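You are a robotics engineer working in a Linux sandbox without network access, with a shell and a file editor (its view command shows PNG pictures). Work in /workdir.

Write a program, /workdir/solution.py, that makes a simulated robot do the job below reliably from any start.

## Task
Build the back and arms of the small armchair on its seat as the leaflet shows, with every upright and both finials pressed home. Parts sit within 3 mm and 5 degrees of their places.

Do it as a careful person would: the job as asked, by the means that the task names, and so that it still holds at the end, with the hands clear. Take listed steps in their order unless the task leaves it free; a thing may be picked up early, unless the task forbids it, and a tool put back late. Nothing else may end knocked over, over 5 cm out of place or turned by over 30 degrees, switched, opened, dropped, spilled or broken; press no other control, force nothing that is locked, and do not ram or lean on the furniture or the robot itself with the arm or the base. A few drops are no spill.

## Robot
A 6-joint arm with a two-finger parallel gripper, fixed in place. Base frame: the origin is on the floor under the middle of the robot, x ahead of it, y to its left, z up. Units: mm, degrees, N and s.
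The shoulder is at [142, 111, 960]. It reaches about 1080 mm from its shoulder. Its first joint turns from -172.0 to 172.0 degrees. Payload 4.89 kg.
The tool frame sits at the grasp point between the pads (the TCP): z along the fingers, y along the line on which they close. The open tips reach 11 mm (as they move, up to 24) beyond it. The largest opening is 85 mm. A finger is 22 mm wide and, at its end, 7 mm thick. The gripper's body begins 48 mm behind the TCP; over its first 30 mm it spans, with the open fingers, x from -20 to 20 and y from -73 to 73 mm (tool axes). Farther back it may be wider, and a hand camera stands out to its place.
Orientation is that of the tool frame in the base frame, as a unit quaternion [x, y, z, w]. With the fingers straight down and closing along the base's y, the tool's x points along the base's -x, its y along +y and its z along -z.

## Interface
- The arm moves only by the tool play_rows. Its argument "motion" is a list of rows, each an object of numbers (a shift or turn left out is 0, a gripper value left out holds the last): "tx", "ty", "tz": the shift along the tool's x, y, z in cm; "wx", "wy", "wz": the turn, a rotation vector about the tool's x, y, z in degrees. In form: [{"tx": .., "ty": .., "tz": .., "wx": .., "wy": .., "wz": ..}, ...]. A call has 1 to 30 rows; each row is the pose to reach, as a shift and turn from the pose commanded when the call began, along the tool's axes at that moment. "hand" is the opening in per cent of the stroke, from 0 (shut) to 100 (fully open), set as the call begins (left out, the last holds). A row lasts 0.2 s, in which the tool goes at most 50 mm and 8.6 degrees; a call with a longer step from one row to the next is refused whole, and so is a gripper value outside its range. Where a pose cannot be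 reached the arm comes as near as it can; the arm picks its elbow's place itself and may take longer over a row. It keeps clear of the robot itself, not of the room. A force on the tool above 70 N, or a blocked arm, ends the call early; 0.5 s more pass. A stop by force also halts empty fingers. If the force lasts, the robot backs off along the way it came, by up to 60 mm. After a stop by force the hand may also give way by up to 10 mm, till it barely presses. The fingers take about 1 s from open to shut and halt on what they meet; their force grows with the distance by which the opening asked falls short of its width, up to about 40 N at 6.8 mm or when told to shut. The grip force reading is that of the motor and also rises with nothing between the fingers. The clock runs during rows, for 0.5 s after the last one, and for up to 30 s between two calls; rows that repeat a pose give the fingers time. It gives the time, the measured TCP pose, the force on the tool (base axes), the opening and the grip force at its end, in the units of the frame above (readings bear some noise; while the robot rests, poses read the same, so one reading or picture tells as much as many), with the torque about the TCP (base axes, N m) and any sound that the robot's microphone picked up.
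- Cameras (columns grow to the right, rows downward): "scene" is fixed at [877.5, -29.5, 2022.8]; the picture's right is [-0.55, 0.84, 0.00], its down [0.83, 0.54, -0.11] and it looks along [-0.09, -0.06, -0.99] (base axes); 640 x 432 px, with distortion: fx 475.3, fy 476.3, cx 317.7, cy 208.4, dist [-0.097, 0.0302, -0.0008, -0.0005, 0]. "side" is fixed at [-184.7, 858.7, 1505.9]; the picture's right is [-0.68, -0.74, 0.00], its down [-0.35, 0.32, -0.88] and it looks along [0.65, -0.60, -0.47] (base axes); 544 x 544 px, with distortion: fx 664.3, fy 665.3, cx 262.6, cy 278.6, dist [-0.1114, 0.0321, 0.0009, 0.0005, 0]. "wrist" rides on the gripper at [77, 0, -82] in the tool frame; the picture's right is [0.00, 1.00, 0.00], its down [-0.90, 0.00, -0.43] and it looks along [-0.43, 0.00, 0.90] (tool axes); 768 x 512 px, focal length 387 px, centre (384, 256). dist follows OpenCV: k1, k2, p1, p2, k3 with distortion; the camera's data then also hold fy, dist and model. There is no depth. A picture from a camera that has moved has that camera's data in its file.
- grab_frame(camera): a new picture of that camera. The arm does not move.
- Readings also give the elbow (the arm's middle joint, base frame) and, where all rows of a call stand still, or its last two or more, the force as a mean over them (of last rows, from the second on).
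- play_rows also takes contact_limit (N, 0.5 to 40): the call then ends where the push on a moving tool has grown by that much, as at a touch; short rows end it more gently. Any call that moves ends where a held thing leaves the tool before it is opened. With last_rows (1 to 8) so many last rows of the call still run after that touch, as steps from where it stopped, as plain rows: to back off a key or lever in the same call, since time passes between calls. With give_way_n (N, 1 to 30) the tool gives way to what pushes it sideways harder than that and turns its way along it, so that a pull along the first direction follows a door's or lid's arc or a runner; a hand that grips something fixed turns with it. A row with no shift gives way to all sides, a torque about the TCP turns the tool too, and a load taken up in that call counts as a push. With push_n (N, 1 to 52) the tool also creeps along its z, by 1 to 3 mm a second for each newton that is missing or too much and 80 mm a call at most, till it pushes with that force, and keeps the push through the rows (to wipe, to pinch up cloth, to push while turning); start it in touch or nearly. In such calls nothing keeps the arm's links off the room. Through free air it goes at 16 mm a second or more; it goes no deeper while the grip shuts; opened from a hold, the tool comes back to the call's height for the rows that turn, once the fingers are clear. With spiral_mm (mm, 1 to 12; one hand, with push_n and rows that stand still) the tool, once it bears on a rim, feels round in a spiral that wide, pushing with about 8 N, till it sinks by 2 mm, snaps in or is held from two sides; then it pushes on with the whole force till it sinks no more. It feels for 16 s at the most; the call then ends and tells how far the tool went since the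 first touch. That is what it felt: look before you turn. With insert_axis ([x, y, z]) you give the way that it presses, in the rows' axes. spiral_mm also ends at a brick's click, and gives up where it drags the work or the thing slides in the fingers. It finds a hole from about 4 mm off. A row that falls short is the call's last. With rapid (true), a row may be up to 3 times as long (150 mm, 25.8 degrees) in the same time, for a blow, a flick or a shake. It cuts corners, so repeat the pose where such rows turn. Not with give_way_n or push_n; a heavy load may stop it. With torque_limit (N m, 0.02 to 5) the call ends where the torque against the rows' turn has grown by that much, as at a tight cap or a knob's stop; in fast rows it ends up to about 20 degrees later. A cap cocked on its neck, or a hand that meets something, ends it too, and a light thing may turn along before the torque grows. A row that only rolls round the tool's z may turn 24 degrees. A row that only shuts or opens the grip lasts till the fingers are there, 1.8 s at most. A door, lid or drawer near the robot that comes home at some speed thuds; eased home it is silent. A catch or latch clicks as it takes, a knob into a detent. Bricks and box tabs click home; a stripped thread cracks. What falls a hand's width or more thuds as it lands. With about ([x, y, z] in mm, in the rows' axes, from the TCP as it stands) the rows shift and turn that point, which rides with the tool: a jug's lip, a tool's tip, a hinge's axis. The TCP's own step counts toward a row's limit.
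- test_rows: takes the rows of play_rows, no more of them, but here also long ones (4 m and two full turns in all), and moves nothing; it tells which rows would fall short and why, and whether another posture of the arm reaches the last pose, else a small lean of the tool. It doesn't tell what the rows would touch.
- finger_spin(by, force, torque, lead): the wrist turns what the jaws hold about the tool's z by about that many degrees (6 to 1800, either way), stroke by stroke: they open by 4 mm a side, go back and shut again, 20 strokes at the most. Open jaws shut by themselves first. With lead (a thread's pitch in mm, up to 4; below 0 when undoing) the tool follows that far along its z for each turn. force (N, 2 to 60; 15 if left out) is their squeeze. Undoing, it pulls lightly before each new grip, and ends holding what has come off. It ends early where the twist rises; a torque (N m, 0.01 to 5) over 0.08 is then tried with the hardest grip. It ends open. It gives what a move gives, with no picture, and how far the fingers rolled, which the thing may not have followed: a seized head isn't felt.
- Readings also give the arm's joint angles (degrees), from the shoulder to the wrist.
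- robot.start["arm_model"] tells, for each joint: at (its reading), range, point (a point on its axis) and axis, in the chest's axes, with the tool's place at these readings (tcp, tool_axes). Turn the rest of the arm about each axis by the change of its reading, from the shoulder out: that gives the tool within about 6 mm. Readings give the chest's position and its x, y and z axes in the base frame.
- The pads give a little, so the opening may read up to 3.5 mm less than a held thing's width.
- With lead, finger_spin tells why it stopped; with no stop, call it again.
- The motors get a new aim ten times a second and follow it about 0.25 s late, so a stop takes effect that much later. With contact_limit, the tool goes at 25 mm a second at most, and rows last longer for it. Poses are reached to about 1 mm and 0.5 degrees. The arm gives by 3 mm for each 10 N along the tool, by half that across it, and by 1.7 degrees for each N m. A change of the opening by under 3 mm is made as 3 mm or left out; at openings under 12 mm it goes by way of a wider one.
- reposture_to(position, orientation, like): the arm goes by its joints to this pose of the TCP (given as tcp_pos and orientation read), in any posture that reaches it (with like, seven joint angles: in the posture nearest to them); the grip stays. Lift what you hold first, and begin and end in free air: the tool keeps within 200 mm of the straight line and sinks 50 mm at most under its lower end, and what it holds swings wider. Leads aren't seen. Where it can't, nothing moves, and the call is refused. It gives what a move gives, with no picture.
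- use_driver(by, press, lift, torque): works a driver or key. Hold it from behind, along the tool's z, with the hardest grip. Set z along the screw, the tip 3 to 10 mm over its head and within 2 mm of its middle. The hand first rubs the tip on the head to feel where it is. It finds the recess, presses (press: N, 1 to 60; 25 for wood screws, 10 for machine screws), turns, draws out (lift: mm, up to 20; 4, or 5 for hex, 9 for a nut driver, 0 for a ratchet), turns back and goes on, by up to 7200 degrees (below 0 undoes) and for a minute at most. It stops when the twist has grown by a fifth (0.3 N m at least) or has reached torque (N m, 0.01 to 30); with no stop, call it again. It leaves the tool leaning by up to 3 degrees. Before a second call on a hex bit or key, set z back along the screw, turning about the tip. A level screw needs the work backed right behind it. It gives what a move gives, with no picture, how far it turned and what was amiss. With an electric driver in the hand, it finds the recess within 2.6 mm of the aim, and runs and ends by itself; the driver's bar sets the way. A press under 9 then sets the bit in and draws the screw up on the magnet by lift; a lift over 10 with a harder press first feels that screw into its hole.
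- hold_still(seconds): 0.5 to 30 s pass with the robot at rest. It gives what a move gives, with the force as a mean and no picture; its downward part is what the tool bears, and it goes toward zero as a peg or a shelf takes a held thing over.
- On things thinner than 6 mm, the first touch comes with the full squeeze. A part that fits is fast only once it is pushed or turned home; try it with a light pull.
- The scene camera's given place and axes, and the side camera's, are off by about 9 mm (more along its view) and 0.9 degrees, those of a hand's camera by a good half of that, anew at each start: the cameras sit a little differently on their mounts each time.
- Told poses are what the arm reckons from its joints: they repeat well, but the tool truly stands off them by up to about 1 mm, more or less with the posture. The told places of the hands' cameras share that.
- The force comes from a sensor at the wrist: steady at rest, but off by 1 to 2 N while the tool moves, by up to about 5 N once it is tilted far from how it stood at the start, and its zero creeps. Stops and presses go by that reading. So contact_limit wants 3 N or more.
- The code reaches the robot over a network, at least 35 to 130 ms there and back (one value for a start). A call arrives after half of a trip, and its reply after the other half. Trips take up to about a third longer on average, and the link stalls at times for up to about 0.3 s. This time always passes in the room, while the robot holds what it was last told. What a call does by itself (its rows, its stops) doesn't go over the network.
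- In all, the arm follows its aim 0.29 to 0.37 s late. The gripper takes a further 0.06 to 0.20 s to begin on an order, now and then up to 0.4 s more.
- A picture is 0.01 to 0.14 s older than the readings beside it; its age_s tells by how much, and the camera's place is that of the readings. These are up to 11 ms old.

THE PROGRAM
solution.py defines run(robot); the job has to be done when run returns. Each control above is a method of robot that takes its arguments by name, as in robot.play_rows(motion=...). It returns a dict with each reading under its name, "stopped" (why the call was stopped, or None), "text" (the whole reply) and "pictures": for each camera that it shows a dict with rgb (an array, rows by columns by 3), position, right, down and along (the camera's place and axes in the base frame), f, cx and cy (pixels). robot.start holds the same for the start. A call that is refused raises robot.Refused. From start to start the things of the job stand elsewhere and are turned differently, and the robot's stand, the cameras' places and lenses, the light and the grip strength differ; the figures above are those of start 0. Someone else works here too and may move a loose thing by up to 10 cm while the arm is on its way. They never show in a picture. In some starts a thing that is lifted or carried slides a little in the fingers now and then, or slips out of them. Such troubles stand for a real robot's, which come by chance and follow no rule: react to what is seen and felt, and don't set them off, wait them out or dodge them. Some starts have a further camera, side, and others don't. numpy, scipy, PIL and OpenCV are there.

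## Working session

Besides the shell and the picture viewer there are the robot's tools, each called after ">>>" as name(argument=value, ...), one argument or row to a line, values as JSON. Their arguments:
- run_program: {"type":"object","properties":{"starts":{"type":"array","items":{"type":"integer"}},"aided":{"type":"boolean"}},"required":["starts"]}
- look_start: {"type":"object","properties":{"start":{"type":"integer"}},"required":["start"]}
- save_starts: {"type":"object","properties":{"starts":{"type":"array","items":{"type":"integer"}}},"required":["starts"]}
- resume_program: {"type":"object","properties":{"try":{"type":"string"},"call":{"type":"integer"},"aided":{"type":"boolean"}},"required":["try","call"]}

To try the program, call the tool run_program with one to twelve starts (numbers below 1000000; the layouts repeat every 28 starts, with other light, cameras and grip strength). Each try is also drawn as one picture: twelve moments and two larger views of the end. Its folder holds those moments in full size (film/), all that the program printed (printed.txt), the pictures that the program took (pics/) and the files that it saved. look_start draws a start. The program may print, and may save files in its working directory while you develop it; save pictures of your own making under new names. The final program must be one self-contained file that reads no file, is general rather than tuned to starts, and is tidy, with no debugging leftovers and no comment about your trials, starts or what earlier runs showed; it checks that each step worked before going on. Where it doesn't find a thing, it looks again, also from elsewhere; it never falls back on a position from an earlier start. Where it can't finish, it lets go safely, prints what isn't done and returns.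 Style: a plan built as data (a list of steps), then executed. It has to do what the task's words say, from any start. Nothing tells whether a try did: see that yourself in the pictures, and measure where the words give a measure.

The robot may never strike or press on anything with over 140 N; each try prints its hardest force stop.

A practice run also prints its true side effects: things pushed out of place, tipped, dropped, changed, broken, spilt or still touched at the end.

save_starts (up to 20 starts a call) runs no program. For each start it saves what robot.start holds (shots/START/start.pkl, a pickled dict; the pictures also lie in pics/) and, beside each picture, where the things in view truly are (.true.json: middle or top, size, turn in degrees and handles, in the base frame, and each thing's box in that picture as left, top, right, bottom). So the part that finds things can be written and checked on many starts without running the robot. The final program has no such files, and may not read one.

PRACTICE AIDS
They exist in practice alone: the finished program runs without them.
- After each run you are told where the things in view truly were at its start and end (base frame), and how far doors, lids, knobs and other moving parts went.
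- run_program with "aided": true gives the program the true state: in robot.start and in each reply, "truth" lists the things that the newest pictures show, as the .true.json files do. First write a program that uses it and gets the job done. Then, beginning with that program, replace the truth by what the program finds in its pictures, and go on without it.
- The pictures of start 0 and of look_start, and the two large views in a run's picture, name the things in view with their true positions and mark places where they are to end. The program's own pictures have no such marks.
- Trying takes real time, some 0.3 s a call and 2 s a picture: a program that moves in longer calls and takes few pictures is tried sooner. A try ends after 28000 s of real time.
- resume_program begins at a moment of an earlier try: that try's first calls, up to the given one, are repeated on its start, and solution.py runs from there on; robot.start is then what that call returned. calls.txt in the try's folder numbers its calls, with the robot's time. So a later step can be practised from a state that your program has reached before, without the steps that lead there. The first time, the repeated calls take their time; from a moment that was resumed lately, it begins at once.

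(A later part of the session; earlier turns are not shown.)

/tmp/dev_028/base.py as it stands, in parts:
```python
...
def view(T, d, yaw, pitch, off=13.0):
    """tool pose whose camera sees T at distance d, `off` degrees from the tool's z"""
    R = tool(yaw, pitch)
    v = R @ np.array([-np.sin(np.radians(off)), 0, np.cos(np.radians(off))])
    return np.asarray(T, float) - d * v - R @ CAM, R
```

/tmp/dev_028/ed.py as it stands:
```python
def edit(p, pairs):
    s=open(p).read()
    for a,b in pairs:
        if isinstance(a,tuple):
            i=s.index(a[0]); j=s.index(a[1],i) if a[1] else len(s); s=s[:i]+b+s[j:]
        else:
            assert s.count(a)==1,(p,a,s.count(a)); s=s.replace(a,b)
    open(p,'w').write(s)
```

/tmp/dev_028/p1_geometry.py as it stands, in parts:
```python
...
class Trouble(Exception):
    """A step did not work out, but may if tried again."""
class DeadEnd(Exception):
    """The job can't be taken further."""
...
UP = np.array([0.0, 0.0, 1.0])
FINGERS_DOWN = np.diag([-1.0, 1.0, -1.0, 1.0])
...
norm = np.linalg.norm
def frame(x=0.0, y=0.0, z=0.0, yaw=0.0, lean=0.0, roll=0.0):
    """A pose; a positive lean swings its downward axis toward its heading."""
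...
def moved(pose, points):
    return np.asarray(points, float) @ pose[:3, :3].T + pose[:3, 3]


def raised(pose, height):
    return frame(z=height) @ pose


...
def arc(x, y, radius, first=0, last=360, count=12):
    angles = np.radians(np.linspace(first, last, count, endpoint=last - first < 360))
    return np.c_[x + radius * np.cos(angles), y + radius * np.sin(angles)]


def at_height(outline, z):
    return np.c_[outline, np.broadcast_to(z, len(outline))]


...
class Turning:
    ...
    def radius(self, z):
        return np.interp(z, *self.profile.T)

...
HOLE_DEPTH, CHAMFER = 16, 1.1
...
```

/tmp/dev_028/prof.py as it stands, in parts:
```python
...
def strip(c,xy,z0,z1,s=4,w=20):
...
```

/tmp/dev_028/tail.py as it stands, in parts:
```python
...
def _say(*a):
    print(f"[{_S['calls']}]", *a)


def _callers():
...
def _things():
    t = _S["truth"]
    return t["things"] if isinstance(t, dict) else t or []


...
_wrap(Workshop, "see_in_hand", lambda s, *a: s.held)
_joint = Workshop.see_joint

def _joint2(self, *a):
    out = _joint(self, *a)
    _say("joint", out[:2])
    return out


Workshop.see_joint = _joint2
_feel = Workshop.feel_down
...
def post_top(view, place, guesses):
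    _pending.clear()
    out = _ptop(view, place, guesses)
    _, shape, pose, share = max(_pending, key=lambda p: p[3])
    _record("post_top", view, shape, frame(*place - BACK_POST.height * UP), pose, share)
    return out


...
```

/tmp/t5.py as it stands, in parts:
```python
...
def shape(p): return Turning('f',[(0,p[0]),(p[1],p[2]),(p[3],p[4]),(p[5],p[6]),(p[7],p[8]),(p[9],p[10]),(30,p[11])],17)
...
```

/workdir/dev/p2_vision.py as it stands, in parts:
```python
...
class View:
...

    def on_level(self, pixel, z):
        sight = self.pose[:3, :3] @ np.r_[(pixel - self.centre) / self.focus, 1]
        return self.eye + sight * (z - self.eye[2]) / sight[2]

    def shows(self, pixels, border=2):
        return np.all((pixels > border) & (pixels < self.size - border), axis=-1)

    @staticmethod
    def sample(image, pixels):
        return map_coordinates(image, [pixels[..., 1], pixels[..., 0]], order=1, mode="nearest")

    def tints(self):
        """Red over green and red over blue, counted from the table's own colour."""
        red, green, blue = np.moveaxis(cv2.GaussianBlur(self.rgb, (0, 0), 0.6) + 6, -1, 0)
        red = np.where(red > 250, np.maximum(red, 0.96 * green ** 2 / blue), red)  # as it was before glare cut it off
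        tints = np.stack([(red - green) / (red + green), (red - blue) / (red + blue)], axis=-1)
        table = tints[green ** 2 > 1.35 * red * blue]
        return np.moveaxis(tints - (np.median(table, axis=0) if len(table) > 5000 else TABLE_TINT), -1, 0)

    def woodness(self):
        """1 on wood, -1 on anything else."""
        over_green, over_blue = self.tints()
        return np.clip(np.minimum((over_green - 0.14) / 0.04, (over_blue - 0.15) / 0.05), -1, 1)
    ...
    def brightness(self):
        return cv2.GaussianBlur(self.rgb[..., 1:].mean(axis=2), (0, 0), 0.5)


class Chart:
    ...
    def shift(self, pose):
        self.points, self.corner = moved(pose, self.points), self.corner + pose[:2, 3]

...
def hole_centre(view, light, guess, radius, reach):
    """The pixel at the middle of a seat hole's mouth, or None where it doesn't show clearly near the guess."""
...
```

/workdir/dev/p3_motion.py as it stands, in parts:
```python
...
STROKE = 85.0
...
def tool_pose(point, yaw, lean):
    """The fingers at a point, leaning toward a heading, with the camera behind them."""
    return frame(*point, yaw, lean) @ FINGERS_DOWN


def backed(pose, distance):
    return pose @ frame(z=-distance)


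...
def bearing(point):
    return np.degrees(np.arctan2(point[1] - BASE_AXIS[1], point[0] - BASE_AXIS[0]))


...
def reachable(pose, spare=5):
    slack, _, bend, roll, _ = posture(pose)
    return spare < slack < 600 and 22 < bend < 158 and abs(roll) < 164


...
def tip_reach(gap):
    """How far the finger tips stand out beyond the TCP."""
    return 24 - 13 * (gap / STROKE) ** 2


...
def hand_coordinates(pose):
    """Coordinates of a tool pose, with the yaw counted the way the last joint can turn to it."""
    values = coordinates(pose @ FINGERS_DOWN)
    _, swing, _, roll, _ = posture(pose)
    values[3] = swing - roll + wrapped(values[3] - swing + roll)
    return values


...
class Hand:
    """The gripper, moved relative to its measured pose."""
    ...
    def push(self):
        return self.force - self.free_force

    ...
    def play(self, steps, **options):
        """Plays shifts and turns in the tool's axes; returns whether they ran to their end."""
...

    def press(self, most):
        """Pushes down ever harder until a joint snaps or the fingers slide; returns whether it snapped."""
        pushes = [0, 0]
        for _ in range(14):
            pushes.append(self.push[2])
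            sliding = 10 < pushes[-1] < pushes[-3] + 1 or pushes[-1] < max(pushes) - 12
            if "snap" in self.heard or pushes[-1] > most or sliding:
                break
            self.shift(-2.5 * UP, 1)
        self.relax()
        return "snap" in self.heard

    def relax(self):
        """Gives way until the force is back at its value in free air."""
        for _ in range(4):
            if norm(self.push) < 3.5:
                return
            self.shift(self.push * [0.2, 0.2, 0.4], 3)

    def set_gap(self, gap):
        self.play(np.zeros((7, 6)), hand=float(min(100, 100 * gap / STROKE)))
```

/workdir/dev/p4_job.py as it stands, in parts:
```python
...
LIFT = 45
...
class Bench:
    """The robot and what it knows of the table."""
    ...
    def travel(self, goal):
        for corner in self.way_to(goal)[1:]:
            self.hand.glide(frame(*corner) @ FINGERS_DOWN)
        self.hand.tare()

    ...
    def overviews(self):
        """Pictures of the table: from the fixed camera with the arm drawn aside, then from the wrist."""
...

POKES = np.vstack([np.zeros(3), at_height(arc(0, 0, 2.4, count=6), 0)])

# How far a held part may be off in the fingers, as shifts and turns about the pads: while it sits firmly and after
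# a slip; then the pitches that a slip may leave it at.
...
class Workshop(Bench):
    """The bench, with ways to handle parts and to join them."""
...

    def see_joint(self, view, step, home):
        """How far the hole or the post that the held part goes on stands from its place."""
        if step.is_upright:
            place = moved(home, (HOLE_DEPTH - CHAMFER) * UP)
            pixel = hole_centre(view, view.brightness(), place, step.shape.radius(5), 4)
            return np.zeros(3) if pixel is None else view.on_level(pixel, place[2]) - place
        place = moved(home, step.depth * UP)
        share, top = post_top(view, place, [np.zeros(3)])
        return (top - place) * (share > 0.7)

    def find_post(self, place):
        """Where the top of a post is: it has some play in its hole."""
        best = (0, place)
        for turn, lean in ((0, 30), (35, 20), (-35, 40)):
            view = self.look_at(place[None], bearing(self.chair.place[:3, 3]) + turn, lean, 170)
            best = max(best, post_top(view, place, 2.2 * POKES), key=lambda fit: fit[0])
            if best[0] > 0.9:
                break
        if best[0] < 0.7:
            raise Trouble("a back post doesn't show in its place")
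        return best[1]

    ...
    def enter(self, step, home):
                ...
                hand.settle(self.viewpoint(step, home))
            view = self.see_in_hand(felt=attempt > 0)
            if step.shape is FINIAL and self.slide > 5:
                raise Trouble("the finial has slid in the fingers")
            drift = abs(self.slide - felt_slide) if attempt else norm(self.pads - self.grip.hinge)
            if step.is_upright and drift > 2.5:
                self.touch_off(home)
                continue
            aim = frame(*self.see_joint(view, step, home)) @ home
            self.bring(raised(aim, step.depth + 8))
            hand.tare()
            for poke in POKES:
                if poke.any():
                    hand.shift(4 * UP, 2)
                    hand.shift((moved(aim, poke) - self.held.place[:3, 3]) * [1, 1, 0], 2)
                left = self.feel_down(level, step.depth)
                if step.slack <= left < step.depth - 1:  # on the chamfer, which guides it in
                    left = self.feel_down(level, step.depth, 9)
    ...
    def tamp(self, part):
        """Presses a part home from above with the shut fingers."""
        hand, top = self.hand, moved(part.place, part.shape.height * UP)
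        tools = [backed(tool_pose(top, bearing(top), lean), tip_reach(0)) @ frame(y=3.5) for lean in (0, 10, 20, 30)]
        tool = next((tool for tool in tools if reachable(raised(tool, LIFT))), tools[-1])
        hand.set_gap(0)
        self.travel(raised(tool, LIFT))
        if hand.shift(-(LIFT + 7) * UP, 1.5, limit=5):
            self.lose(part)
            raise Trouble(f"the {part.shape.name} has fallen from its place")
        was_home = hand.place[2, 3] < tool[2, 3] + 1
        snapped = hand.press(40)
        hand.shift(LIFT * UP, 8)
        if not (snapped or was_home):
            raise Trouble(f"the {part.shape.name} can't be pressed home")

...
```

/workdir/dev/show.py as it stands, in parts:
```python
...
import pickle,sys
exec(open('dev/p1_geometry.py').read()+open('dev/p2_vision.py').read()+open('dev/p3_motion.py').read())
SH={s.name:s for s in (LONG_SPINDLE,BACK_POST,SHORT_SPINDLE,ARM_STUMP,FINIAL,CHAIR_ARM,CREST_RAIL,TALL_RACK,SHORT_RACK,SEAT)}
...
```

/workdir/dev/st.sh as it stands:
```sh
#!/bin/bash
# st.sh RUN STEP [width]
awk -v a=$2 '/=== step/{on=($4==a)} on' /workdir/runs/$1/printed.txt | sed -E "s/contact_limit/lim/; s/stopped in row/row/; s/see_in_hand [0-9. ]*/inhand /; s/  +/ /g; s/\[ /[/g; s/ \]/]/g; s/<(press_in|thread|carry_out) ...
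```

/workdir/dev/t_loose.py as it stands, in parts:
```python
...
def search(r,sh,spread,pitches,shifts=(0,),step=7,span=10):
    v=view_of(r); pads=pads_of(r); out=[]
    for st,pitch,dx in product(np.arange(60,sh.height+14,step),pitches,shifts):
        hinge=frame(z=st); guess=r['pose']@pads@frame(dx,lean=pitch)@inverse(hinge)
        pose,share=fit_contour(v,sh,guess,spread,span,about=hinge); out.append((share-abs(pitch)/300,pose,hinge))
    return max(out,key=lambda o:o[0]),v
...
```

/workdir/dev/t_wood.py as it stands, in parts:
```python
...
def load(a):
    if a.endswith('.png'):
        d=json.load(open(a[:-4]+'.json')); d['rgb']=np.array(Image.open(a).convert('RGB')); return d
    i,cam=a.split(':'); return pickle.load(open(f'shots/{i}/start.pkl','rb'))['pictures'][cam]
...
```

```bash
cd /workdir; cat > dev/t_snap.py <<'E'
import glob,re,pickle,numpy as np
n=0
for f in sorted(glob.glob('runs/0[2-9][0-9]_*/printed.txt')):
    txt=open(f).read()
    parts=re.split(r'\[\d+\] === step ',txt)[1:]
    for p in parts:
        k=int(p.split()[0])
        if k not in (16,17): continue
        n+=1
        L=p.split('\n'); left=[l.split()[-1] for l in L if '] left' in l]
        ev=[(('T' if 'tamp' in l else 'P'),float(re.search(r'F \[(.*?)\]',l).group(1).split()[2]),'snap' in l) for l in L if 'shift<press' in l or 'snap' in l and ' F [' in l]
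        s=[e for e in ev if e[2]]
        joint=[l.split('joint')[1] for l in L if '] joint' in l]
        if not s or s[0][0]=='T': print(f[5:-12],k,left,joint,'snap',s[:1],'max',max([e[1] for e in ev],default=0))
print(n)
E
python dev/t_snap.py; python - <<'E'
import pickle
L=pickle.load(open('/workdir/runs/035_start5111/log.pkl','rb'))
for i in (80,81,len(L)-2,len(L)-1):
    T=L[i]['truth']; T=T['things'] if isinstance(T,dict) else T
    print(i,[{k:v for k,v in t.items() if k not in('box','size')} for t in T if 'finial' in t['name'] or 'post' in t['name']])
E
```

```text
024_start31 17 ['8.4', '0.8'] [' [-1.  -0.3]'] snap [('T', 20.3, True)] max 33.2
024_start33 16 ['0.1'] [' [-1.7  2.7]'] snap [('T', 19.4, True)] max 32.9
026_start69 16 ['-0.2'] [' [-3.9 -0.5]'] snap [('T', 21.1, True)] max 30.2
028_start77 17 ['12.3', '12.0', '8.5', '1.1'] [' [-0.1 -0.2]', ' [-0.2  0.1]'] snap [('T', 12.9, True)] max 31.1
035_start5111 16 ['-2.1'] [' [-1.1 -1. ]'] snap [] max 44.5
035_start5115 17 ['-0.5'] [' [-2.1 -1.4]'] snap [('T', 19.0, True)] max 33.9
035_start5117 17 ['-1.9'] [' [-1.6  1.5]'] snap [('T', 15.5, True)] max 33.2
88
80 [{'name': 'back post', 'centre': [848.0, 120.0, 882.0], 'yaw': -134.0, 'tilt': 0, 'foot_top_z': [746.0, 1017.0]}, {'name': 'back post', 'centre': [849.0, -120.0, 882.0], 'yaw': -113.0, 'tilt': 0, 'foot_top_z': [746.0, 1017.0]}, {'name': 'ball finial', 'centre': [847.0, -120.0, 1053.0], 'yaw': -67.0, 'tilt': 0, 'foot_top_z': [1038.0, 1069.0]}, {'name': 'ball finial', 'centre': [672.0, -270.0, 791.0], 'yaw': -92.0, 'tilt': 0, 'foot_top_z': [776.0, 806.0]}]
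81 [{'name': 'back post', 'centre': [848.0, 120.0, 882.0], 'yaw': -134.0, 'tilt': 0, 'foot_top_z': [746.0, 1017.0]}, {'name': 'back post', 'centre': [849.0, -120.0, 882.0], 'yaw': -113.0, 'tilt': 0, 'foot_top_z': [746.0, 1017.0]}, {'name': 'ball finial', 'centre': [847.0, -120.0, 1053.0], 'yaw': -67.0, 'tilt': 0, 'foot_top_z': [1038.0, 1069.0]}, {'name': 'ball finial', 'centre': [672.0, -270.0, 791.0], 'yaw': -92.0, 'tilt': 0, 'foot_top_z': [776.0, 806.0]}]
85 [{'name': 'back post', 'centre': [848.0, 120.0, 882.0], 'yaw': -134.0, 'tilt': 0, 'foot_top_z': [746.0, 1017.0]}, {'name': 'back post', 'centre': [849.0, -120.0, 882.0], 'yaw': -113.0, 'tilt': 0, 'foot_top_z': [746.0, 1017.0]}, {'name': 'ball finial', 'centre': [848.0, -121.0, 1019.0], 'yaw': -71.0, 'tilt': 0, 'foot_top_z': [1004.0, 1035.0]}, {'name': 'ball finial', 'centre': [848.0, 120.0, 1053.0], 'yaw': -40.0, 'tilt': 1, 'foot_top_z': [1038.0, 1068.0]}]
86 [{'name': 'back post', 'centre': [848.0, 120.0, 882.0], 'yaw': -134.0, 'tilt': 0, 'foot_top_z': [746.0, 1017.0]}, {'name': 'back post', 'centre': [849.0, -120.0, 882.0], 'yaw': -113.0, 'tilt': 0, 'foot_top_z': [746.0, 1017.0]}, {'name': 'ball finial', 'centre': [848.0, -121.0, 1019.0], 'yaw': -71.0, 'tilt': 0, 'foot_top_z': [1004.0, 1035.0]}, {'name': 'ball finial', 'centre': [848.0, 120.0, 1053.0], 'yaw': -40.0, 'tilt': 1, 'foot_top_z': [1038.0, 1068.0]}]
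```

```bash
cd /workdir; cat > dev/t_snap2.py <<'E'
import glob,re,pickle,numpy as np,sys
K=eval(sys.argv[1])
for f in sorted(glob.glob(sys.argv[2] if len(sys.argv)>2 else 'runs/0[2-9][0-9]_*/printed.txt')):
    txt=open(f).read()
    for p in re.split(r'\[\d+\] === step ',txt)[1:]:
        k=int(p.split()[0])
        if k not in K: continue
        L=p.split('\n'); left=[l.split()[-1] for l in L if '] left' in l]
        ev=[]
        for l in L:
            if 'shift<press' in l and 'relax' not in l:
                pos=np.array(re.search(r'\[([^\[\]]*)\] F',l).group(1).split(),float); F=np.array(re.search(r'F \[(.*?)\]',l).group(1).split(),float)
                ev.append(('T' if 'tamp' in l else '',pos,F,'snap' in l))
        if not ev: continue
        z0=ev[0][1][2]
        joint=[l.split('joint')[1] for l in L if '] joint' in l]
        print(f[5:-12],k,left[-1],joint[-1],' '.join(f"{e[0]}{e[2][2]:.0f}@{z0-e[1][2]:.1f}{'*' if e[3] else ''}" for e in ev if not e[0]))
E
python dev/t_snap2.py '(16,17)' 'runs/035*/printed.txt'; python dev/t_snap2.py '(16,17)' 'runs/028*/printed.txt'; python dev/t_snap2.py '(2,7,9,11)' 'runs/035_start511*/printed.txt'
```

```text
035_start5035 16 0.5  [-0.4 -0.4] 6@0.0 10@0.2 15@0.3 18@1.2*
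035_start5035 17 0.5  [-1.2 -1.1] 7@0.0 10@0.7 14@1.0 17@1.5*
035_start5046 16 -0.5  [-0.2  0.5] 6@0.0 9@0.1 14@1.2*
035_start5046 17 -0.2  [-0.5 -1. ] 6@0.0 9@0.5 14@0.7 17@1.4*
035_start5050 16 -0.2  [0.4 0.6] 6@0.0 10@0.1 14@0.2 16@1.1*
035_start5050 17 0.1  [-1.1  0.7] 6@0.0 9@0.8 14@1.0 16@1.6*
035_start5073 16 -0.3  [-1.1  0.6] 5@0.0 8@0.4 12@0.6 14@1.4*
035_start5073 17 -0.2  [-1.9  0.3] 5@0.0 9@0.1 12@0.2 16@1.2*
035_start5084 16 -0.2  [-0.  0.] 6@0.0 8@0.2 12@0.3 15@1.2*
035_start5084 17 -0.4  [-0.8  0.1] 6@0.0 9@0.1 12@0.2 17@0.4 18@1.7*
035_start5091 16 -2.2  [-1.2  0.2] 6@0.0 10@0.0 15@0.1 19@0.2 23@0.3 26@1.6 27@2.9 31@3.1*
035_start5091 17 -0.6  [-1.3 -0.2] 6@0.0 9@0.1 14@0.3 17@1.3*
035_start5111 16 -2.1  [-1.1 -1. ] 5@0.0 8@0.1 13@0.2 17@0.2 20@0.6 20@3.5 24@4.1 27@4.5 30@4.8
035_start5111 17 -0.5  [-1.  -0.7] 5@0.0 8@0.1 13@0.3 15@1.8 18@2.2 22@2.3 24@3.5*
035_start5115 16 -1.7  [-2.9 -0.3] 6@0.0 10@0.0 15@0.3 18@0.7 19@3.0 21@4.4*
035_start5115 17 -0.5  [-2.1 -1.4] 6@0.0 10@0.1 15@0.3 15@1.7 19@2.4 19@4.2 22@4.5 25@4.6 30@4.7 34@4.8
035_start5117 16 -0.5  [-1.4  1.6] 4@0.0 7@0.1 11@0.3 13@1.5*
035_start5117 17 -1.9  [-1.6  1.5] 3@0.0 6@0.1 10@0.1 14@0.1 17@0.9 18@2.4 22@2.7 25@2.9 28@3.0 33@3.1
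035_start61 16 -0.5  [-0.7  0.4] 7@0.0 10@0.0 14@0.1 18@1.2 22@1.3 26@1.4*
035_start61 17 0.1  [-1.7  0.3] 7@0.0 10@0.1 15@0.3 18@1.4*
035_start72 16 -0.0  [0. 0.] 4@0.0 8@0.1 11@0.1 14@1.7*
035_start72 17 0.6  [-2.7  1.4] 4@0.0 8@0.0 11@0.3 14@1.3 15@2.7*
028_start56 16 0.6  [-2.4  1.4] 2@0.0 7@0.4 10@1.3 12@2.0 15@2.8 18@3.2*
028_start56 17 -0.2  [-1.8  1.1] 4@0.0 7@0.2 11@0.6 14@0.9 17@1.6*
028_start59 16 -0.0  [-0.2  0.1] 5@0.0 8@0.3 12@0.6 14@1.8*
028_start59 17 0.3  [-0.9 -0.5] 6@0.0 9@0.1 13@0.2 17@1.3*
028_start63 16 0.0  [-2.  -1.8] 4@0.0 8@-0.1 11@0.1 14@1.1*
028_start63 17 1.4  [-0.7 -2.1] 3@0.0 6@0.7 9@1.1 11@1.9 15@2.6 19@2.9 22@3.2 25@3.7 28@4.2 32@4.9*
028_start65 16 0.2  [-1.4 -1.8] 6@0.0 9@0.3 13@0.8 17@1.3*
028_start65 17 -0.2  [-1.4 -1.4] 6@0.0 10@0.1 13@0.3 15@1.5*
028_start66 16 -0.5  [-1.9  1.2] 6@0.0 9@0.2 13@0.3 16@0.6 18@2.4 18@4.3*
028_start66 17 -0.1  [-1.9  0.3] 6@0.0 9@0.4 13@0.5 15@1.4 15@3.8*
028_start67 16 -0.4  [-0.7 -1.6] 6@0.0 9@0.4 13@0.7 15@1.4*
028_start67 17 0.0  [-0.9 -2.5] 6@0.0 10@0.1 13@0.2 17@1.1*
028_start75 16 0.2  [-1.2  0.9] 6@0.0 10@0.1 13@0.3 16@1.4*
028_start75 17 0.2  [-2.   0.5] 7@0.0 10@0.3 14@0.6 17@1.6*
028_start77 16 -0.1  [-1.  -0.2] 3@0.0 6@0.2 9@0.8 12@1.1 13@3.5*
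028_start77 17 1.1  [-0.2  0.1] 1@0.0 5@0.4 8@0.9 9@1.6 13@3.0 13@5.2 15@6.0 20@6.2 23@6.3 26@6.4 31@6.4
028_start78 16 -0.2  [1.6 0.1] 6@0.0 9@0.1 12@0.2 16@0.3 18@1.3*
028_start78 17 0.4  [ 0.3 -0.4] 5@0.0 8@0.1 12@0.2 16@1.2*
028_start79 16 0.0  [-0.4 -0.6] 6@0.0 10@0.2 14@0.4 18@1.2*
028_start79 17 0.5  [-0.7 -0.2] 7@0.0 10@0.6 14@1.0 17@1.4*
035_start5111 2 4.9  [ 0.1 -0.2] 3@0.0 8@0.0 12@0.7 9@4.6*
035_start5111 7 5.3  [-0.  -0.1] 5@0.0 10@0.4 13@1.4 11@5.3*
035_start5111 9 6.3  [-0.2 -0.1] 5@0.0 10@1.1 12@2.2 11@6.1*
035_start5111 11 4.7  [-0.4  0.1] 5@0.0 8@0.8 9@4.8*
035_start5115 2 5.1  [ 0.  -0.2] 4@0.0 10@0.1 12@0.7 10@4.9*
035_start5115 7 5.1  [-0.1 -0.2] 5@0.0 10@0.2 12@0.9 11@5.1*
035_start5115 9 10.3  [-0.6  0.2] 5@0.0 3@3.6 6@4.7 10@5.7 12@6.6 11@10.5*
035_start5115 11 3.9  [-0.2  0.2] 6@0.0 11@0.4 8@4.2*
035_start5117 2 5.0  [-0.1 -0.4] 2@0.0 7@0.0 10@0.7 7@4.9*
035_start5117 7 4.6  [-0.5  0.6] 2@0.0 6@0.1 9@0.7 12@1.5 11@5.2*
035_start5117 9 3.9  [-0.3  0.4] 2@0.0 8@0.0 6@3.5*
035_start5117 11 12.1  [-0.3  0.4] -1@0.0 1@2.0 -1@5.2 2@6.4 5@7.8 8@8.3 7@12.1*
```

```bash
cd /workdir; cat dev/resume.sh; python - <<'E'
import glob,re,numpy as np
# true misaim of finials against the outcome
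for f in sorted(glob.glob('runs/0[23][5-9]_*/printed.txt')):
    txt=open(f).read()
    for p in re.split(r'\[\d+\] === step ',txt)[1:]:
        k=int(p.split()[0])
        if k not in (16,17): continue
        L=p.split('\n')
        g=lambda l: np.array(re.search(r'true-fit \[(.*?)\]',l).group(1).split(),float)
        try:
            a=g([l for l in L if 'see_in_hand' in l][-1]); b=g([l for l in L if 'post_top' in l][-1])
        except Exception: continue
        j=np.array([l.split('joint')[1] for l in L if '] joint' in l][-1].strip(' []').split(),float)
        left=float([l.split()[-1] for l in L if '] left' in l][-1])
        P=[l for l in L if 'shift<press' in l and 'relax' not in l]
        first=[l for l in P if 'tamp' not in l]
        print(f"{f[5:-12]:14}{k} joint {j[0]:5.1f}{j[1]:5.1f}  fin err {a[0]:5.1f}{a[1]:5.1f}  post err {b[0]:5.1f}{b[1]:5.1f} miss {np.hypot(*(a-b)[:2]):.1f} trueleft {left+a[2]:5.1f} n {len(first)}", '*' if any('snap' in l for l in first) else 'NO')
E
```

```text
#!/bin/bash
# resume.sh RUN STEP [UNTIL] [extras]
cd /workdir
python - $1 $2 ${3:-99} <<'Q'
import sys,glob,pickle
f=glob.glob(f'runs/{sys.argv[1]}/states.pkl')[0]; k=int(sys.argv[2]); d=pickle.load(open(f,'rb'))[k]
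open('dev/res.py','w').write(f'\n_FROM, _UNTIL, _STATE = {k}, {sys.argv[3]}, {d!r}\n'); print(f, 'call', d['call'])
Q
shift; shift; shift
dev/build.sh tail res "$@"
026_start57   16 joint  -0.8 -0.6  fin err  -0.2  0.4  post err   1.3  0.4 miss 1.5 trueleft   1.2 n 4 *
026_start57   17 joint  -0.5 -0.7  fin err   0.6  0.2  post err   1.8  0.6 miss 1.3 trueleft   1.5 n 4 *
026_start58   16 joint  -0.7  1.1  fin err   0.4 -0.9  post err   1.2 -1.2 miss 0.9 trueleft   0.7 n 4 *
026_start58   17 joint  -2.0 -0.2  fin err   0.8 -0.2  post err   1.5  0.2 miss 0.8 trueleft   0.7 n 4 *
026_start60   16 joint  -1.0  0.1  fin err   0.5 -0.6  post err   0.5 -1.3 miss 0.7 trueleft   0.0 n 4 *
026_start60   17 joint  -1.0  0.1  fin err   0.5 -0.5  post err   1.6 -1.3 miss 1.4 trueleft   0.0 n 4 *
026_start62   16 joint   0.9  0.2  fin err  -0.1 -1.9  post err   0.1 -1.6 miss 0.4 trueleft   0.6 n 4 *
026_start62   17 joint  -1.2  0.3  fin err   1.2 -1.3  post err   1.8 -1.7 miss 0.7 trueleft   0.7 n 4 *
026_start64   16 joint  -1.3  0.5  fin err   0.3 -0.9  post err   2.5 -1.2 miss 2.2 trueleft   1.4 n 4 *
026_start64   17 joint  -2.3 -1.2  fin err   1.4 -0.2  post err   2.8  0.5 miss 1.6 trueleft   1.2 n 4 *
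026_start68   16 joint  -0.2  0.7  fin err  -0.2 -0.8  post err   0.2 -1.4 miss 0.7 trueleft   1.2 n 4 *
026_start68   17 joint  -0.8  0.3  fin err   0.1 -0.6  post err   0.4 -1.0 miss 0.5 trueleft   0.7 n 4 *
026_start69   16 joint  -3.9 -0.5  fin err   1.1  0.6  post err   2.7  0.1 miss 1.7 trueleft   1.6 n 8 NO
026_start69   17 joint  -2.1 -1.2  fin err   0.5  0.8  post err   2.6  0.8 miss 2.1 trueleft   2.1 n 4 *
026_start70   16 joint  -1.4  0.6  fin err   0.3  0.3  post err   0.9 -0.4 miss 0.9 trueleft  -0.6 n 5 *
026_start70   17 joint  -1.3  0.9  fin err  -0.9 -0.3  post err   1.6  0.3 miss 2.6 trueleft  -0.4 n 4 *
026_start71   16 joint  -0.2 -0.1  fin err  -0.5 -0.7  post err   1.1 -0.7 miss 1.6 trueleft   0.5 n 4 *
026_start71   17 joint  -0.7 -0.5  fin err   0.2 -0.7  post err   1.5 -0.3 miss 1.4 trueleft   0.4 n 4 *
026_start74   16 joint   0.5 -0.1  fin err  -0.2 -0.7  post err   0.5 -0.3 miss 0.8 trueleft   0.7 n 4 *
026_start74   17 joint  -2.0 -0.7  fin err   0.3 -0.5  post err   1.6  0.4 miss 1.6 trueleft   1.2 n 4 *
026_start76   16 joint   0.0  0.0  fin err  -0.2  0.7  post err  -0.6 -0.5 miss 1.3 trueleft   0.0 n 4 *
026_start76   17 joint  -0.9 -0.7  fin err   0.5  1.1  post err  -0.0  1.1 miss 0.5 trueleft  -0.8 n 4 *
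028_start56   16 joint  -2.4  1.4  fin err  -1.7 -0.3  post err   0.8 -1.3 miss 2.7 trueleft   1.4 n 6 *
028_start56   17 joint  -1.8  1.1  fin err  -0.5  0.1  post err   0.2 -1.0 miss 1.3 trueleft   0.9 n 5 *
028_start59   16 joint  -0.2  0.1  fin err  -0.8  0.4  post err   1.6 -0.1 miss 2.5 trueleft   0.8 n 4 *
028_start59   17 joint  -0.9 -0.5  fin err   1.0  0.2  post err   0.9  0.6 miss 0.4 trueleft   0.2 n 4 *
028_start63   16 joint  -2.0 -1.8  fin err   0.9  0.4  post err   2.6  0.8 miss 1.7 trueleft   1.3 n 4 *
028_start63   17 joint  -0.7 -2.1  fin err  -0.2  0.1  post err   1.3  0.1 miss 1.5 trueleft   3.6 n 10 *
028_start65   16 joint  -1.4 -1.8  fin err   0.0  0.3  post err   2.6  2.3 miss 3.3 trueleft   0.7 n 4 *
028_start65   17 joint  -1.4 -1.4  fin err  -0.2  0.2  post err   2.1  1.9 miss 2.9 trueleft   0.6 n 4 *
028_start66   16 joint  -1.9  1.2  fin err   0.0 -1.2  post err   2.3 -1.6 miss 2.3 trueleft   0.2 n 6 *
028_start66   17 joint  -1.9  0.3  fin err   0.2 -1.6  post err   1.5 -1.7 miss 1.3 trueleft   0.7 n 5 *
028_start67   16 joint  -0.7 -1.6  fin err   1.1 -0.0  post err   1.7  1.0 miss 1.2 trueleft   0.2 n 4 *
028_start67   17 joint  -0.9 -2.5  fin err   1.3  0.9  post err   1.6  1.9 miss 1.0 trueleft   0.7 n 4 *
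028_start75   16 joint  -1.2  0.9  fin err   0.7 -1.2  post err   2.2 -0.8 miss 1.6 trueleft   1.7 n 4 *
028_start75   17 joint  -2.0  0.5  fin err   1.3 -0.1  post err   2.3 -0.4 miss 1.0 trueleft   1.6 n 4 *
028_start77   16 joint  -1.0 -0.2  fin err  -1.2  0.1  post err   0.5  0.1 miss 1.7 trueleft   0.4 n 5 *
028_start77   17 joint  -0.2  0.1  fin err  -1.5  0.1  post err  -0.3 -0.2 miss 1.2 trueleft   2.3 n 11 NO
028_start78   16 joint   1.6  0.1  fin err   0.0  0.3  post err  -0.9 -0.0 miss 0.9 trueleft  -0.5 n 5 *
028_start78   17 joint   0.3 -0.4  fin err  -0.0  0.9  post err  -0.1  0.4 miss 0.5 trueleft   0.3 n 4 *
028_start79   16 joint  -0.4 -0.6  fin err  -0.5  0.7  post err   0.6  0.5 miss 1.1 trueleft   1.5 n 4 *
028_start79   17 joint  -0.7 -0.2  fin err  -0.6  0.7  post err   1.3  0.1 miss 2.0 trueleft   2.0 n 4 *
035_start5035 16 joint  -0.4 -0.4  fin err   0.6  0.4  post err   0.9 -0.2 miss 0.7 trueleft   0.8 n 4 *
035_start5035 17 joint  -1.2 -1.1  fin err  -1.1  0.5  post err   0.9  0.6 miss 2.0 trueleft   1.0 n 4 *
035_start5046 16 joint  -0.2  0.5  fin err  -0.8 -0.2  post err   0.4 -0.8 miss 1.3 trueleft   1.0 n 3 *
035_start5046 17 joint  -0.5 -1.0  fin err  -0.5 -1.4  post err   0.4  0.7 miss 2.3 trueleft   1.4 n 4 *
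035_start5050 16 joint   0.4  0.6  fin err  -1.4  0.2  post err   0.8 -0.0 miss 2.2 trueleft   1.0 n 4 *
035_start5050 17 joint  -1.1  0.7  fin err  -1.4  0.5  post err   0.3 -0.1 miss 1.8 trueleft   1.1 n 4 *
035_start5073 16 joint  -1.1  0.6  fin err  -1.3  0.5  post err   0.8 -0.2 miss 2.2 trueleft   0.0 n 4 *
035_start5073 17 joint  -1.9  0.3  fin err  -0.6  0.3  post err   1.5  0.1 miss 2.1 trueleft   0.0 n 4 *
035_start5084 16 joint  -0.0  0.0  fin err  -1.2  0.1  post err   0.1 -0.7 miss 1.5 trueleft   1.0 n 4 *
035_start5084 17 joint  -0.8  0.1  fin err  -1.4  0.5  post err   0.0  0.6 miss 1.4 trueleft   0.5 n 5 *
035_start5091 16 joint  -1.2  0.2  fin err  -1.4  0.7  post err   2.0  0.1 miss 3.5 trueleft  -0.6 n 8 *
035_start5091 17 joint  -1.3 -0.2  fin err  -1.6  1.1  post err   1.6  0.4 miss 3.3 trueleft   0.6 n 4 *
035_start5111 16 joint  -1.1 -1.0  fin err  -1.2 -0.4  post err   1.6  0.9 miss 3.1 trueleft  -1.2 n 9 NO
035_start5111 17 joint  -1.0 -0.7  fin err  -0.7 -0.5  post err   1.1  0.6 miss 2.1 trueleft   0.6 n 7 *
035_start5115 16 joint  -2.9 -0.3  fin err   0.0  0.2  post err   2.0  0.4 miss 2.0 trueleft  -1.1 n 6 *
035_start5115 17 joint  -2.1 -1.4  fin err  -0.6 -0.0  post err   1.9  0.6 miss 2.6 trueleft   0.0 n 10 NO
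035_start5117 16 joint  -1.4  1.6  fin err  -0.4  1.0  post err   1.3 -0.4 miss 2.2 trueleft   0.6 n 4 *
035_start5117 17 joint  -1.6  1.5  fin err  -1.8  0.7  post err   1.0 -0.3 miss 3.0 trueleft   0.2 n 10 NO
035_start61   16 joint  -0.7  0.4  fin err  -1.1 -0.1  post err   1.4  0.1 miss 2.5 trueleft  -0.1 n 6 *
035_start61   17 joint  -1.7  0.3  fin err   1.0  0.2  post err   1.4  0.2 miss 0.4 trueleft   0.0 n 4 *
035_start72   16 joint   0.0  0.0  fin err   0.2 -1.6  post err  -0.8  0.3 miss 2.1 trueleft   0.4 n 4 *
035_start72   17 joint  -2.7  1.4  fin err   0.4 -1.6  post err   2.2 -1.5 miss 1.8 trueleft  -0.2 n 5 *
```

```bash
cd /workdir; cat > dev/x_fin.py <<'E'

_tamp0 = Workshop.tamp
def _tampx(self, part):
    hand, top = self.hand, moved(part.place, part.shape.height * UP)
    tools = [backed(tool_pose(top, bearing(top), lean), tip_reach(0)) @ frame(y=3.5) for lean in (0, 10, 20, 30)]
    tool = next((tool for tool in tools if reachable(raised(tool, LIFT))), tools[-1])
    hand.set_gap(0)
    self.travel(raised(tool, LIFT))
    hand.shift(-(LIFT + 7) * UP, 1.5, limit=5)
    while hand.push[2] < 22 and "snap" not in hand.heard:
        hand.shift(-2.5 * UP, 1)
    for r in (2, 4):
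        for way in ((r, 0, 0), (-2 * r, 0, 0), (r, r, 0), (0, -2 * r, 0), (0, r, 0)):
            if "snap" not in hand.heard:
                _say("way", way)
                hand.shift(np.array(way, float), 1)
    hand.relax()
    hand.shift(LIFT * UP, 8)
Workshop.tamp = _tampx
E
dev/resume.sh 035_start5111 16 16 x_fin
```

```text
runs/035_start5111/states.pkl call 845
```

>>> resume_program(
  try="runs/035_start5111",
  call=845,
  aided=true,
)

```text
start 5111: the program ran to its end; ended at 1541 s after 64 calls; force stops 0; side effects: none; picture: runs/036_start5111/film.png
truly, at the start (base frame, mm): chair arm middle [832.0, -348.0, 749.0], turned -84.0 degrees; chair arm middle [762.0, -456.0, 749.0], turned -103.0 degrees; curved crest rail middle [790.0, 433.0, 761.0], turned 4.0 degrees; back post middle [947.0, 283.0, 883.0], turned -86.0 degrees; back post middle [951.0, 227.0, 883.0], turned -86.0 degrees; long spindle middle [891.0, 279.0, 863.0], turned -86.0 degrees; long spindle middle [895.0, 223.0, 863.0], turned -86.0 degrees; long spindle middle [835.0, 275.0, 863.0], turned -86.0 degrees; long spindle middle [839.0, 219.0, 863.0], turned -86.0 degrees; long spindle middle [781.0, 243.0, 863.0], turned -86.0 degrees; arm stump middle [786.0, -218.0, 814.0], turned -92.0 degrees; arm stump middle [784.0, -274.0, 814.0], turned -92.0 degrees; short spindle middle [730.0, -216.0, 814.0], turned -92.0 degrees; short spindle middle [728.0, -272.0, 814.0], turned -92.0 degrees; ball finial middle [674.0, -214.0, 791.0], turned -92.0 degrees; ball finial middle [672.0, -270.0, 791.0], turned -92.0 degrees
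truly, at the end (base frame, mm): chair arm middle [759.0, 120.0, 876.0], turned -90.0 degrees; chair arm middle [760.0, -120.0, 876.0], turned -90.0 degrees; curved crest rail middle [856.0, 0.0, 983.0], turned -90.0 degrees; back post middle [848.0, 120.0, 882.0], turned -134.0 degrees; back post middle [849.0, -119.0, 882.0], turned -113.0 degrees; long spindle middle [864.0, 77.0, 861.0], turned -169.0 degrees; long spindle middle [865.0, -75.0, 861.0], turned -101.0 degrees; long spindle middle [872.0, 38.0, 861.0], turned -163.0 degrees; long spindle middle [872.0, -37.0, 861.0], turned -99.0 degrees; long spindle middle [875.0, 0.0, 861.0], turned -104.0 degrees; arm stump middle [683.0, -120.0, 812.0], turned -86.0 degrees; arm stump middle [682.0, 120.0, 812.0], turned -95.0 degrees; short spindle middle [766.0, -120.0, 812.0], turned -84.0 degrees; short spindle middle [765.0, 120.0, 812.0], turned -61.0 degrees; ball finial middle [850.0, -119.0, 1020.0], turned -72.0 degrees; ball finial middle [672.0, -270.0, 791.0], turned -92.0 degrees
                                                                                                                                                                                                                                                                                                                                                                                                                                                                                                                                                                                                                                                                                                                                                                                                                                                                                                                                                                                                            
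.                                                                                                                                                                                                                                                                                                                                                                                                                                                                                                                                                                                                                                                                                                                                                                                                                                                                                                                                                                                                                                                                                                                                                                                                                                                                                                                                                                                                                                                                                                                                                            
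calls 909 real 149 cpu 3
```

```bash
cd /workdir; dev/st.sh 036_start5111 16 | tail -n +8
```

```text
[875] fit#3 inhand ball finial moved [-0. -0.1 -0. -0. 0. -0.] share 0.95 yaw 26.4 true-fit [-1.1 -0.8 0.6] yaw -67.0 tilt 0
[875] fit#4 post_top back post moved [-0.8 -1.1 0. 0. 0. 0.] share 0.96 yaw 0.0 true-fit [1.3 0.9 0.1] yaw -113.0 tilt 0
[875] joint [-0.8 -1.1]
[878] shift<feel_down<_feel2 lim: 5 [841.2 -124.3 1039.5] F [1.1 1.7 0.3] M0.14 gap 26.9 33.6 
[879] shift<feel_down<_feel2 lim: 5 [841.6 -124.3 1033.] F [0.6 1.1 -0.1] M0.07 gap 26.9 33.7 row 9: touch 
[879] left -1.7
[880] shift<press [841.4 -124.3 1032.9] F [0.7 1.2 4.7] M0.06 gap 26.9 33.5 
[881] shift<press [841.3 -124.3 1032.8] F [0.8 1.4 8.2] M0.09 gap 26.9 33.7 
[882] shift<press [841.1 -124.4 1032.7] F [0.7 1.6 13.2] M0.05 gap 26.9 34.1 
[883] shift<press [841.1 -124.5 1032.7] F [0.8 1.9 16.7] M0.07 gap 26.9 34.1 
[884] shift<press [841.2 -124.8 1032.2] F [0.9 1.7 19.1] M0.04 gap 26.9 33.5 
[885] shift<press [841. -124.8 1029.6] F [0.9 1.3 20.] M0.04 gap 26.9 33.7 
[886] shift<press [841. -125.1 1028.7] F [1. 0.9 23.9] M0.13 gap 26.5 34.1 
[887] shift<press [841.1 -124.9 1028.1] F [1.3 0.1 26.9] M0.19 gap 26.5 34.1 
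[888] shift<press [841.1 -125. 1027.8] F [1. 0.5 30.3] M0.19 gap 26.5 33.8 
[889] shift<relax<press [841.4 -124.7 1028.1] F [0.8 -0.1 8.6] M0.15 gap 26.5 34.0 
[890] shift<relax<press [841.4 -125. 1028.8] F [0.6 0.9 4.] M0.08 gap 26.5 34.1 
[891] shift<relax<press [841.4 -125.1 1029.1] F [0.7 1. 2.2] M0.10 gap 26.5 33.7 
[892] set_gap<let_go hand: 45.9 [841.5 -125.4 1028.3] F [0.5 0.9 0.2] M0.11 gap 39.4 0.0 
[894] set_gap<_tampx hand: 0.0 [808.1 -142. 1093.3] F [0.7 1. -0.9] M0.14 gap 0.0 27.7 
[896] shift<_tampx lim: 5 [848.7 -115.9 1064.2] F [-0.7 1.2 0.1] M0.21 gap 0.0 27.5 
[897] shift<_tampx lim: 5 [848.6 -115.7 1058.6] F [-0.3 1.1 0.7] M0.15 gap 0.0 27.3 row 8: touch 
[898] shift<_tampx [848.6 -115.7 1058.4] F [-0.4 1.1 5.7] M0.18 gap 0.0 26.8 
[899] shift<_tampx [848.8 -115.7 1058.4] F [-0.4 1.2 9.2] M0.15 gap 0.0 24.0 
[900] shift<_tampx [849.1 -115.8 1058.3] F [-0.4 1.2 12.7] M0.17 gap 0.0 23.5 
[901] shift<_tampx [849.1 -115.8 1058.2] F [-0.3 1.5 17.8] M0.13 gap 0.0 24.2 
[902] shift<_tampx [849.5 -115.9 1058.1] F [-0.3 1.6 21.2] M0.21 gap 0.0 24.0 
[903] shift<_tampx [849.2 -115.9 1058.1] F [-0.1 1.9 26.5] M0.17 gap 0.0 23.7 
[903] way (2, 0, 0)
[904] shift<_tampx [850.6 -115. 1058.1] F [-1. 3.8 26.8] M0.13 gap 0.0 23.7 snap 
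[905] shift<relax<_tampx [851.5 -114.2 1058.4] F [0.1 4.2 9.4] M0.10 gap 0.0 24.3 
[906] shift<relax<_tampx [851.5 -114.6 1058.5] F [-0.8 2.7 2.5] M0.11 gap 0.0 27.0 
[907] shift<_tampx [851.2 -114.8 1102.3] F [-0.8 1.1 -0.] M0.14 gap 0.0 27.4 
. 
. 
calls 909 real 149 cpu 3
```

```bash
cd /workdir; python - <<'E'
import glob,re,numpy as np
R=[]
for f in sorted(glob.glob('runs/0[23][4-9]_*/printed.txt')):
    txt=open(f).read()
    for p in re.split(r'\[\d+\] === step ',txt)[1:]:
        k=int(p.split()[0])
        if k not in (16,17): continue
        L=p.split('\n')
        g=lambda l: np.array(re.search(r'true-fit \[(.*?)\]',l).group(1).split(),float)
        try:
            a=g([l for l in L if 'see_in_hand' in l][-1]); b=g([l for l in L if 'post_top' in l][-1])
        except Exception: continue
        j=np.array([l.split('joint')[1] for l in L if '] joint' in l][-1].strip(' []').split(),float)
        R.append((f[5:8],a[:2],b[:2],j))
for sel in (lambda r:True, lambda r:r[0]>='035'):
    S=[r for r in R if sel(r)]
    for w in (0,.25,.5,.75,1):
        m=np.array([a-(b+(1-w)*j) for _,a,b,j in S]); n=np.linalg.norm(m,axis=1)
        print(len(S),w,m.mean(0).round(2),m.std(0).round(2),n.mean().round(2),n.max().round(2))
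E
```

```text
71 0 [-0.31  0.06] [1.04 0.74] 1.2 2.63
71 0.25 [-0.59  0.05] [0.94 0.63] 1.13 2.54
71 0.5 [-0.87  0.04] [0.9 0.6] 1.2 2.84
71 0.75 [-1.15  0.03] [0.91 0.67] 1.42 3.15
71 1 [-1.42  0.03] [0.98 0.8 ] 1.72 3.53
23 0 [-0.7  -0.13] [1.03 0.74] 1.32 2.63
23 0.25 [-0.98 -0.12] [0.96 0.71] 1.41 2.54
23 0.5 [-1.25 -0.11] [0.92 0.74] 1.59 2.84
23 0.75 [-1.53 -0.1 ] [0.93 0.82] 1.84 3.15
23 1 [-1.8  -0.09] [0.98 0.94] 2.13 3.45
```

```bash
cd /workdir; python - <<'E'
import sys; sys.path.insert(0,'dev')
from ed import edit
edit('dev/p3_motion.py',[
("""    def press(self, most):
        \"\"\"Pushes down ever harder until a joint snaps or the fingers slide; returns whether it snapped.\"\"\"
""","""    def press(self, most, rocking=()):
        \"\"\"Pushes down ever harder, then rocks by these shifts, until a joint snaps; returns whether it did.\"\"\"
"""),
("""            self.shift(-2.5 * UP, 1)
        self.relax()
""","""            self.shift(-2.5 * UP, 1)
        for way in rocking:
            if "snap" not in self.heard and self.push[2] > 10:
                self.shift(way, 1)
        self.relax()
"""),
])
edit('dev/p4_job.py',[
("""POKES = np.vstack([np.zeros(3), at_height(arc(0, 0, 2.4, count=6), 0)])
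""","""POKES = np.vstack([np.zeros(3), at_height(arc(0, 0, 2.4, count=6), 0)])
ROCKING = np.diff(np.vstack([POKES, 1.6 * POKES[::-1]]), axis=0)
"""),
(("    def see_joint(","    def find_post("),
'''    @staticmethod
    def see_hole(view, shape, home):
        """How far the hole that an upright goes into shows from its place."""
        place = moved(home, (HOLE_DEPTH - CHAMFER) * UP)
        pixel = hole_centre(view, view.brightness(), place, shape.radius(5), 4)
        return np.zeros(3) if pixel is None else view.on_level(pixel, place[2]) - place

'''),
("            aim = frame(*self.see_joint(view, step, home)) @ home\n","            aim = frame(*self.see_hole(view, step.shape, home)) @ home if step.is_upright else home\n"),
("hand.press(40)","hand.press(35, ROCKING)"),
("post_top(view, place, 2.2 * POKES)","post_top(view, place, 2.2 * POKES)"),
])
edit('dev/tail.py',[
("_joint = Workshop.see_joint","_joint = Workshop.see_hole"),
("out = _joint(self, *a)","out = _joint(*a)"),
("Workshop.see_joint = _joint2","Workshop.see_hole = _joint2"),
])
E
cat dev/x_slip.py; cat > dev/x_drop.py <<'E'

import sys as _sys
_glide0 = Hand.glide
_DROP = {"left": _AFTER}
def _glidex(self, goal, step=40, **options):
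    if self.load and self.load[0].shape is _WHAT and "travel" in _callers() and _DROP["left"] is not None:
        a, b = hand_coordinates(self.place), hand_coordinates(goal)
        length = norm(b[:3] - a[:3])
        if length > _DROP["left"]:
            _glide0(self, frame(*(a + (b - a) * _DROP["left"] / length)) @ FINGERS_DOWN, step)
            _DROP["left"] = None
            _say("INJECT", self.place[:3, 3])
            way = (b - a)[:3] / length @ self.place[:3, :3]
            self.play([np.r_[way * 12 * k, 0, 0, 0] for k in range(1, 6)], hand=float(100 * (self.gap + 5) / STROKE))
            self.set_gap(0)
            raise Trouble("injected drop")
        _DROP["left"] -= length
    return _glide0(self, goal, step, **options)
Hand.glide = _glidex
E
cat > dev/x_stop.py <<'E'

def _stock_stop(self, sought, inner=Bench.take_stock):
    if self.table_top is not None and _DROP["left"] is None:
        next(self.overviews())
        _say("END", [(t["centre"], t["yaw"], t["tilt"]) for t in _things() if _WHAT.name in t["name"]])
        raise DeadEnd("test")
    return inner(self, sought)
Bench.take_stock = _stock_stop
E
echo '_WHAT, _AFTER = CREST_RAIL, 40' > dev/x_par.py; dev/resume.sh 035_start5111 15 15 x_par x_drop x_stop
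```

```text
_SLIPS = {2: 12, 3: 8, 4: 13, 5: 4, 7: 10, 9: 6, 11: 9}
_UNTIL = 12
_hop0, _carry0 = Workshop.hop, Workshop.carry_out


def _carry1(self, step):
    _S["step"], _S["hops"] = PLAN.index(step), 0
    return _carry0(self, step)


def _hop1(self, goal):
    _S["hops"] += 1
    if _SLIPS.get(_S["step"]) == _S["hops"]:
        _say("INJECTED slip")
        self.hand.play(np.zeros((1, 6)), hand=float(100 * (self.hand.gap + 1.0) / STROKE))
        self.hand.set_gap(0)
    return _hop0(self, goal)


Workshop.hop, Workshop.carry_out = _hop1, _carry1
runs/035_start5111/states.pkl call 806
```

```bash
cd /workdir; echo '_WHAT, _AFTER = CREST_RAIL, np.random.default_rng(int(_tm.time())).uniform(10, 110)' > dev/x_par.py; dev/resume.sh 035_start5111 15 15 x_par x_drop x_stop
```

```text
runs/035_start5111/states.pkl call 806
```

>>> resume_program(
  try="runs/035_start5111",
  call=806,
  aided=true,
)

```text
start 5111: the program ran to its end; ended at 1374 s after 23 calls; force stops 0; side effects: none; picture: runs/037_start5111/film.png
truly, at the start (base frame, mm): chair arm middle [832.0, -348.0, 749.0], turned -84.0 degrees; chair arm middle [762.0, -456.0, 749.0], turned -103.0 degrees; curved crest rail middle [790.0, 433.0, 761.0], turned 4.0 degrees; back post middle [947.0, 283.0, 883.0], turned -86.0 degrees; back post middle [951.0, 227.0, 883.0], turned -86.0 degrees; long spindle middle [891.0, 279.0, 863.0], turned -86.0 degrees; long spindle middle [895.0, 223.0, 863.0], turned -86.0 degrees; long spindle middle [835.0, 275.0, 863.0], turned -86.0 degrees; long spindle middle [839.0, 219.0, 863.0], turned -86.0 degrees; long spindle middle [781.0, 243.0, 863.0], turned -86.0 degrees; arm stump middle [786.0, -218.0, 814.0], turned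 -92.0 degrees; arm stump middle [784.0, -274.0, 814.0], turned -92.0 degrees; short spindle middle [730.0, -216.0, 814.0], turned -92.0 degrees; short spindle middle [728.0, -272.0, 814.0], turned -92.0 degrees; ball finial middle [674.0, -214.0, 791.0], turned -92.0 degrees; ball finial middle [672.0, -270.0, 791.0], turned -92.0 degrees
truly, at the end (base frame, mm): chair arm middle [759.0, 120.0, 876.0], turned -90.0 degrees; chair arm middle [760.0, -120.0, 876.0], turned -90.0 degrees; curved crest rail middle [775.0, 366.0, 768.0], turned -7.0 degrees; back post middle [848.0, 120.0, 882.0], turned -135.0 degrees; back post middle [849.0, -120.0, 882.0], turned -114.0 degrees; long spindle middle [864.0, 76.0, 861.0], turned -169.0 degrees; long spindle middle [864.0, -76.0, 861.0], turned -102.0 degrees; long spindle middle [872.0, 38.0, 861.0], turned -163.0 degrees; long spindle middle [872.0, -38.0, 861.0], turned -99.0 degrees; long spindle middle [874.0, 0.0, 861.0], turned -104.0 degrees; arm stump middle [682.0, -120.0, 812.0], turned -86.0 degrees; arm stump middle [682.0, 120.0, 812.0], turned -95.0 degrees; short spindle middle [766.0, -120.0, 812.0], turned -84.0 degrees; short spindle middle [765.0, 120.0, 812.0], turned -61.0 degrees; ball finial middle [674.0, -214.0, 791.0], turned -92.0 degrees; ball finial middle [672.0, -270.0, 791.0], turned -92.0 degrees
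                                                                                                                                                                                                                                                                                                                                                                                                                                                                                                                                                                                                                                                                                                                                                                                                                                                                                                                                                                                                             
.                                                                                                                                                                                                                                                                                                                                                                                                                                                                                                                                                                                                                                                                                                                                                                                                                                                                                                                                                                                                                                                                                                                                                                                                                                                                                                                                                                                                                                                                                 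                                                                           
calls 829 real 30 cpu 3
```

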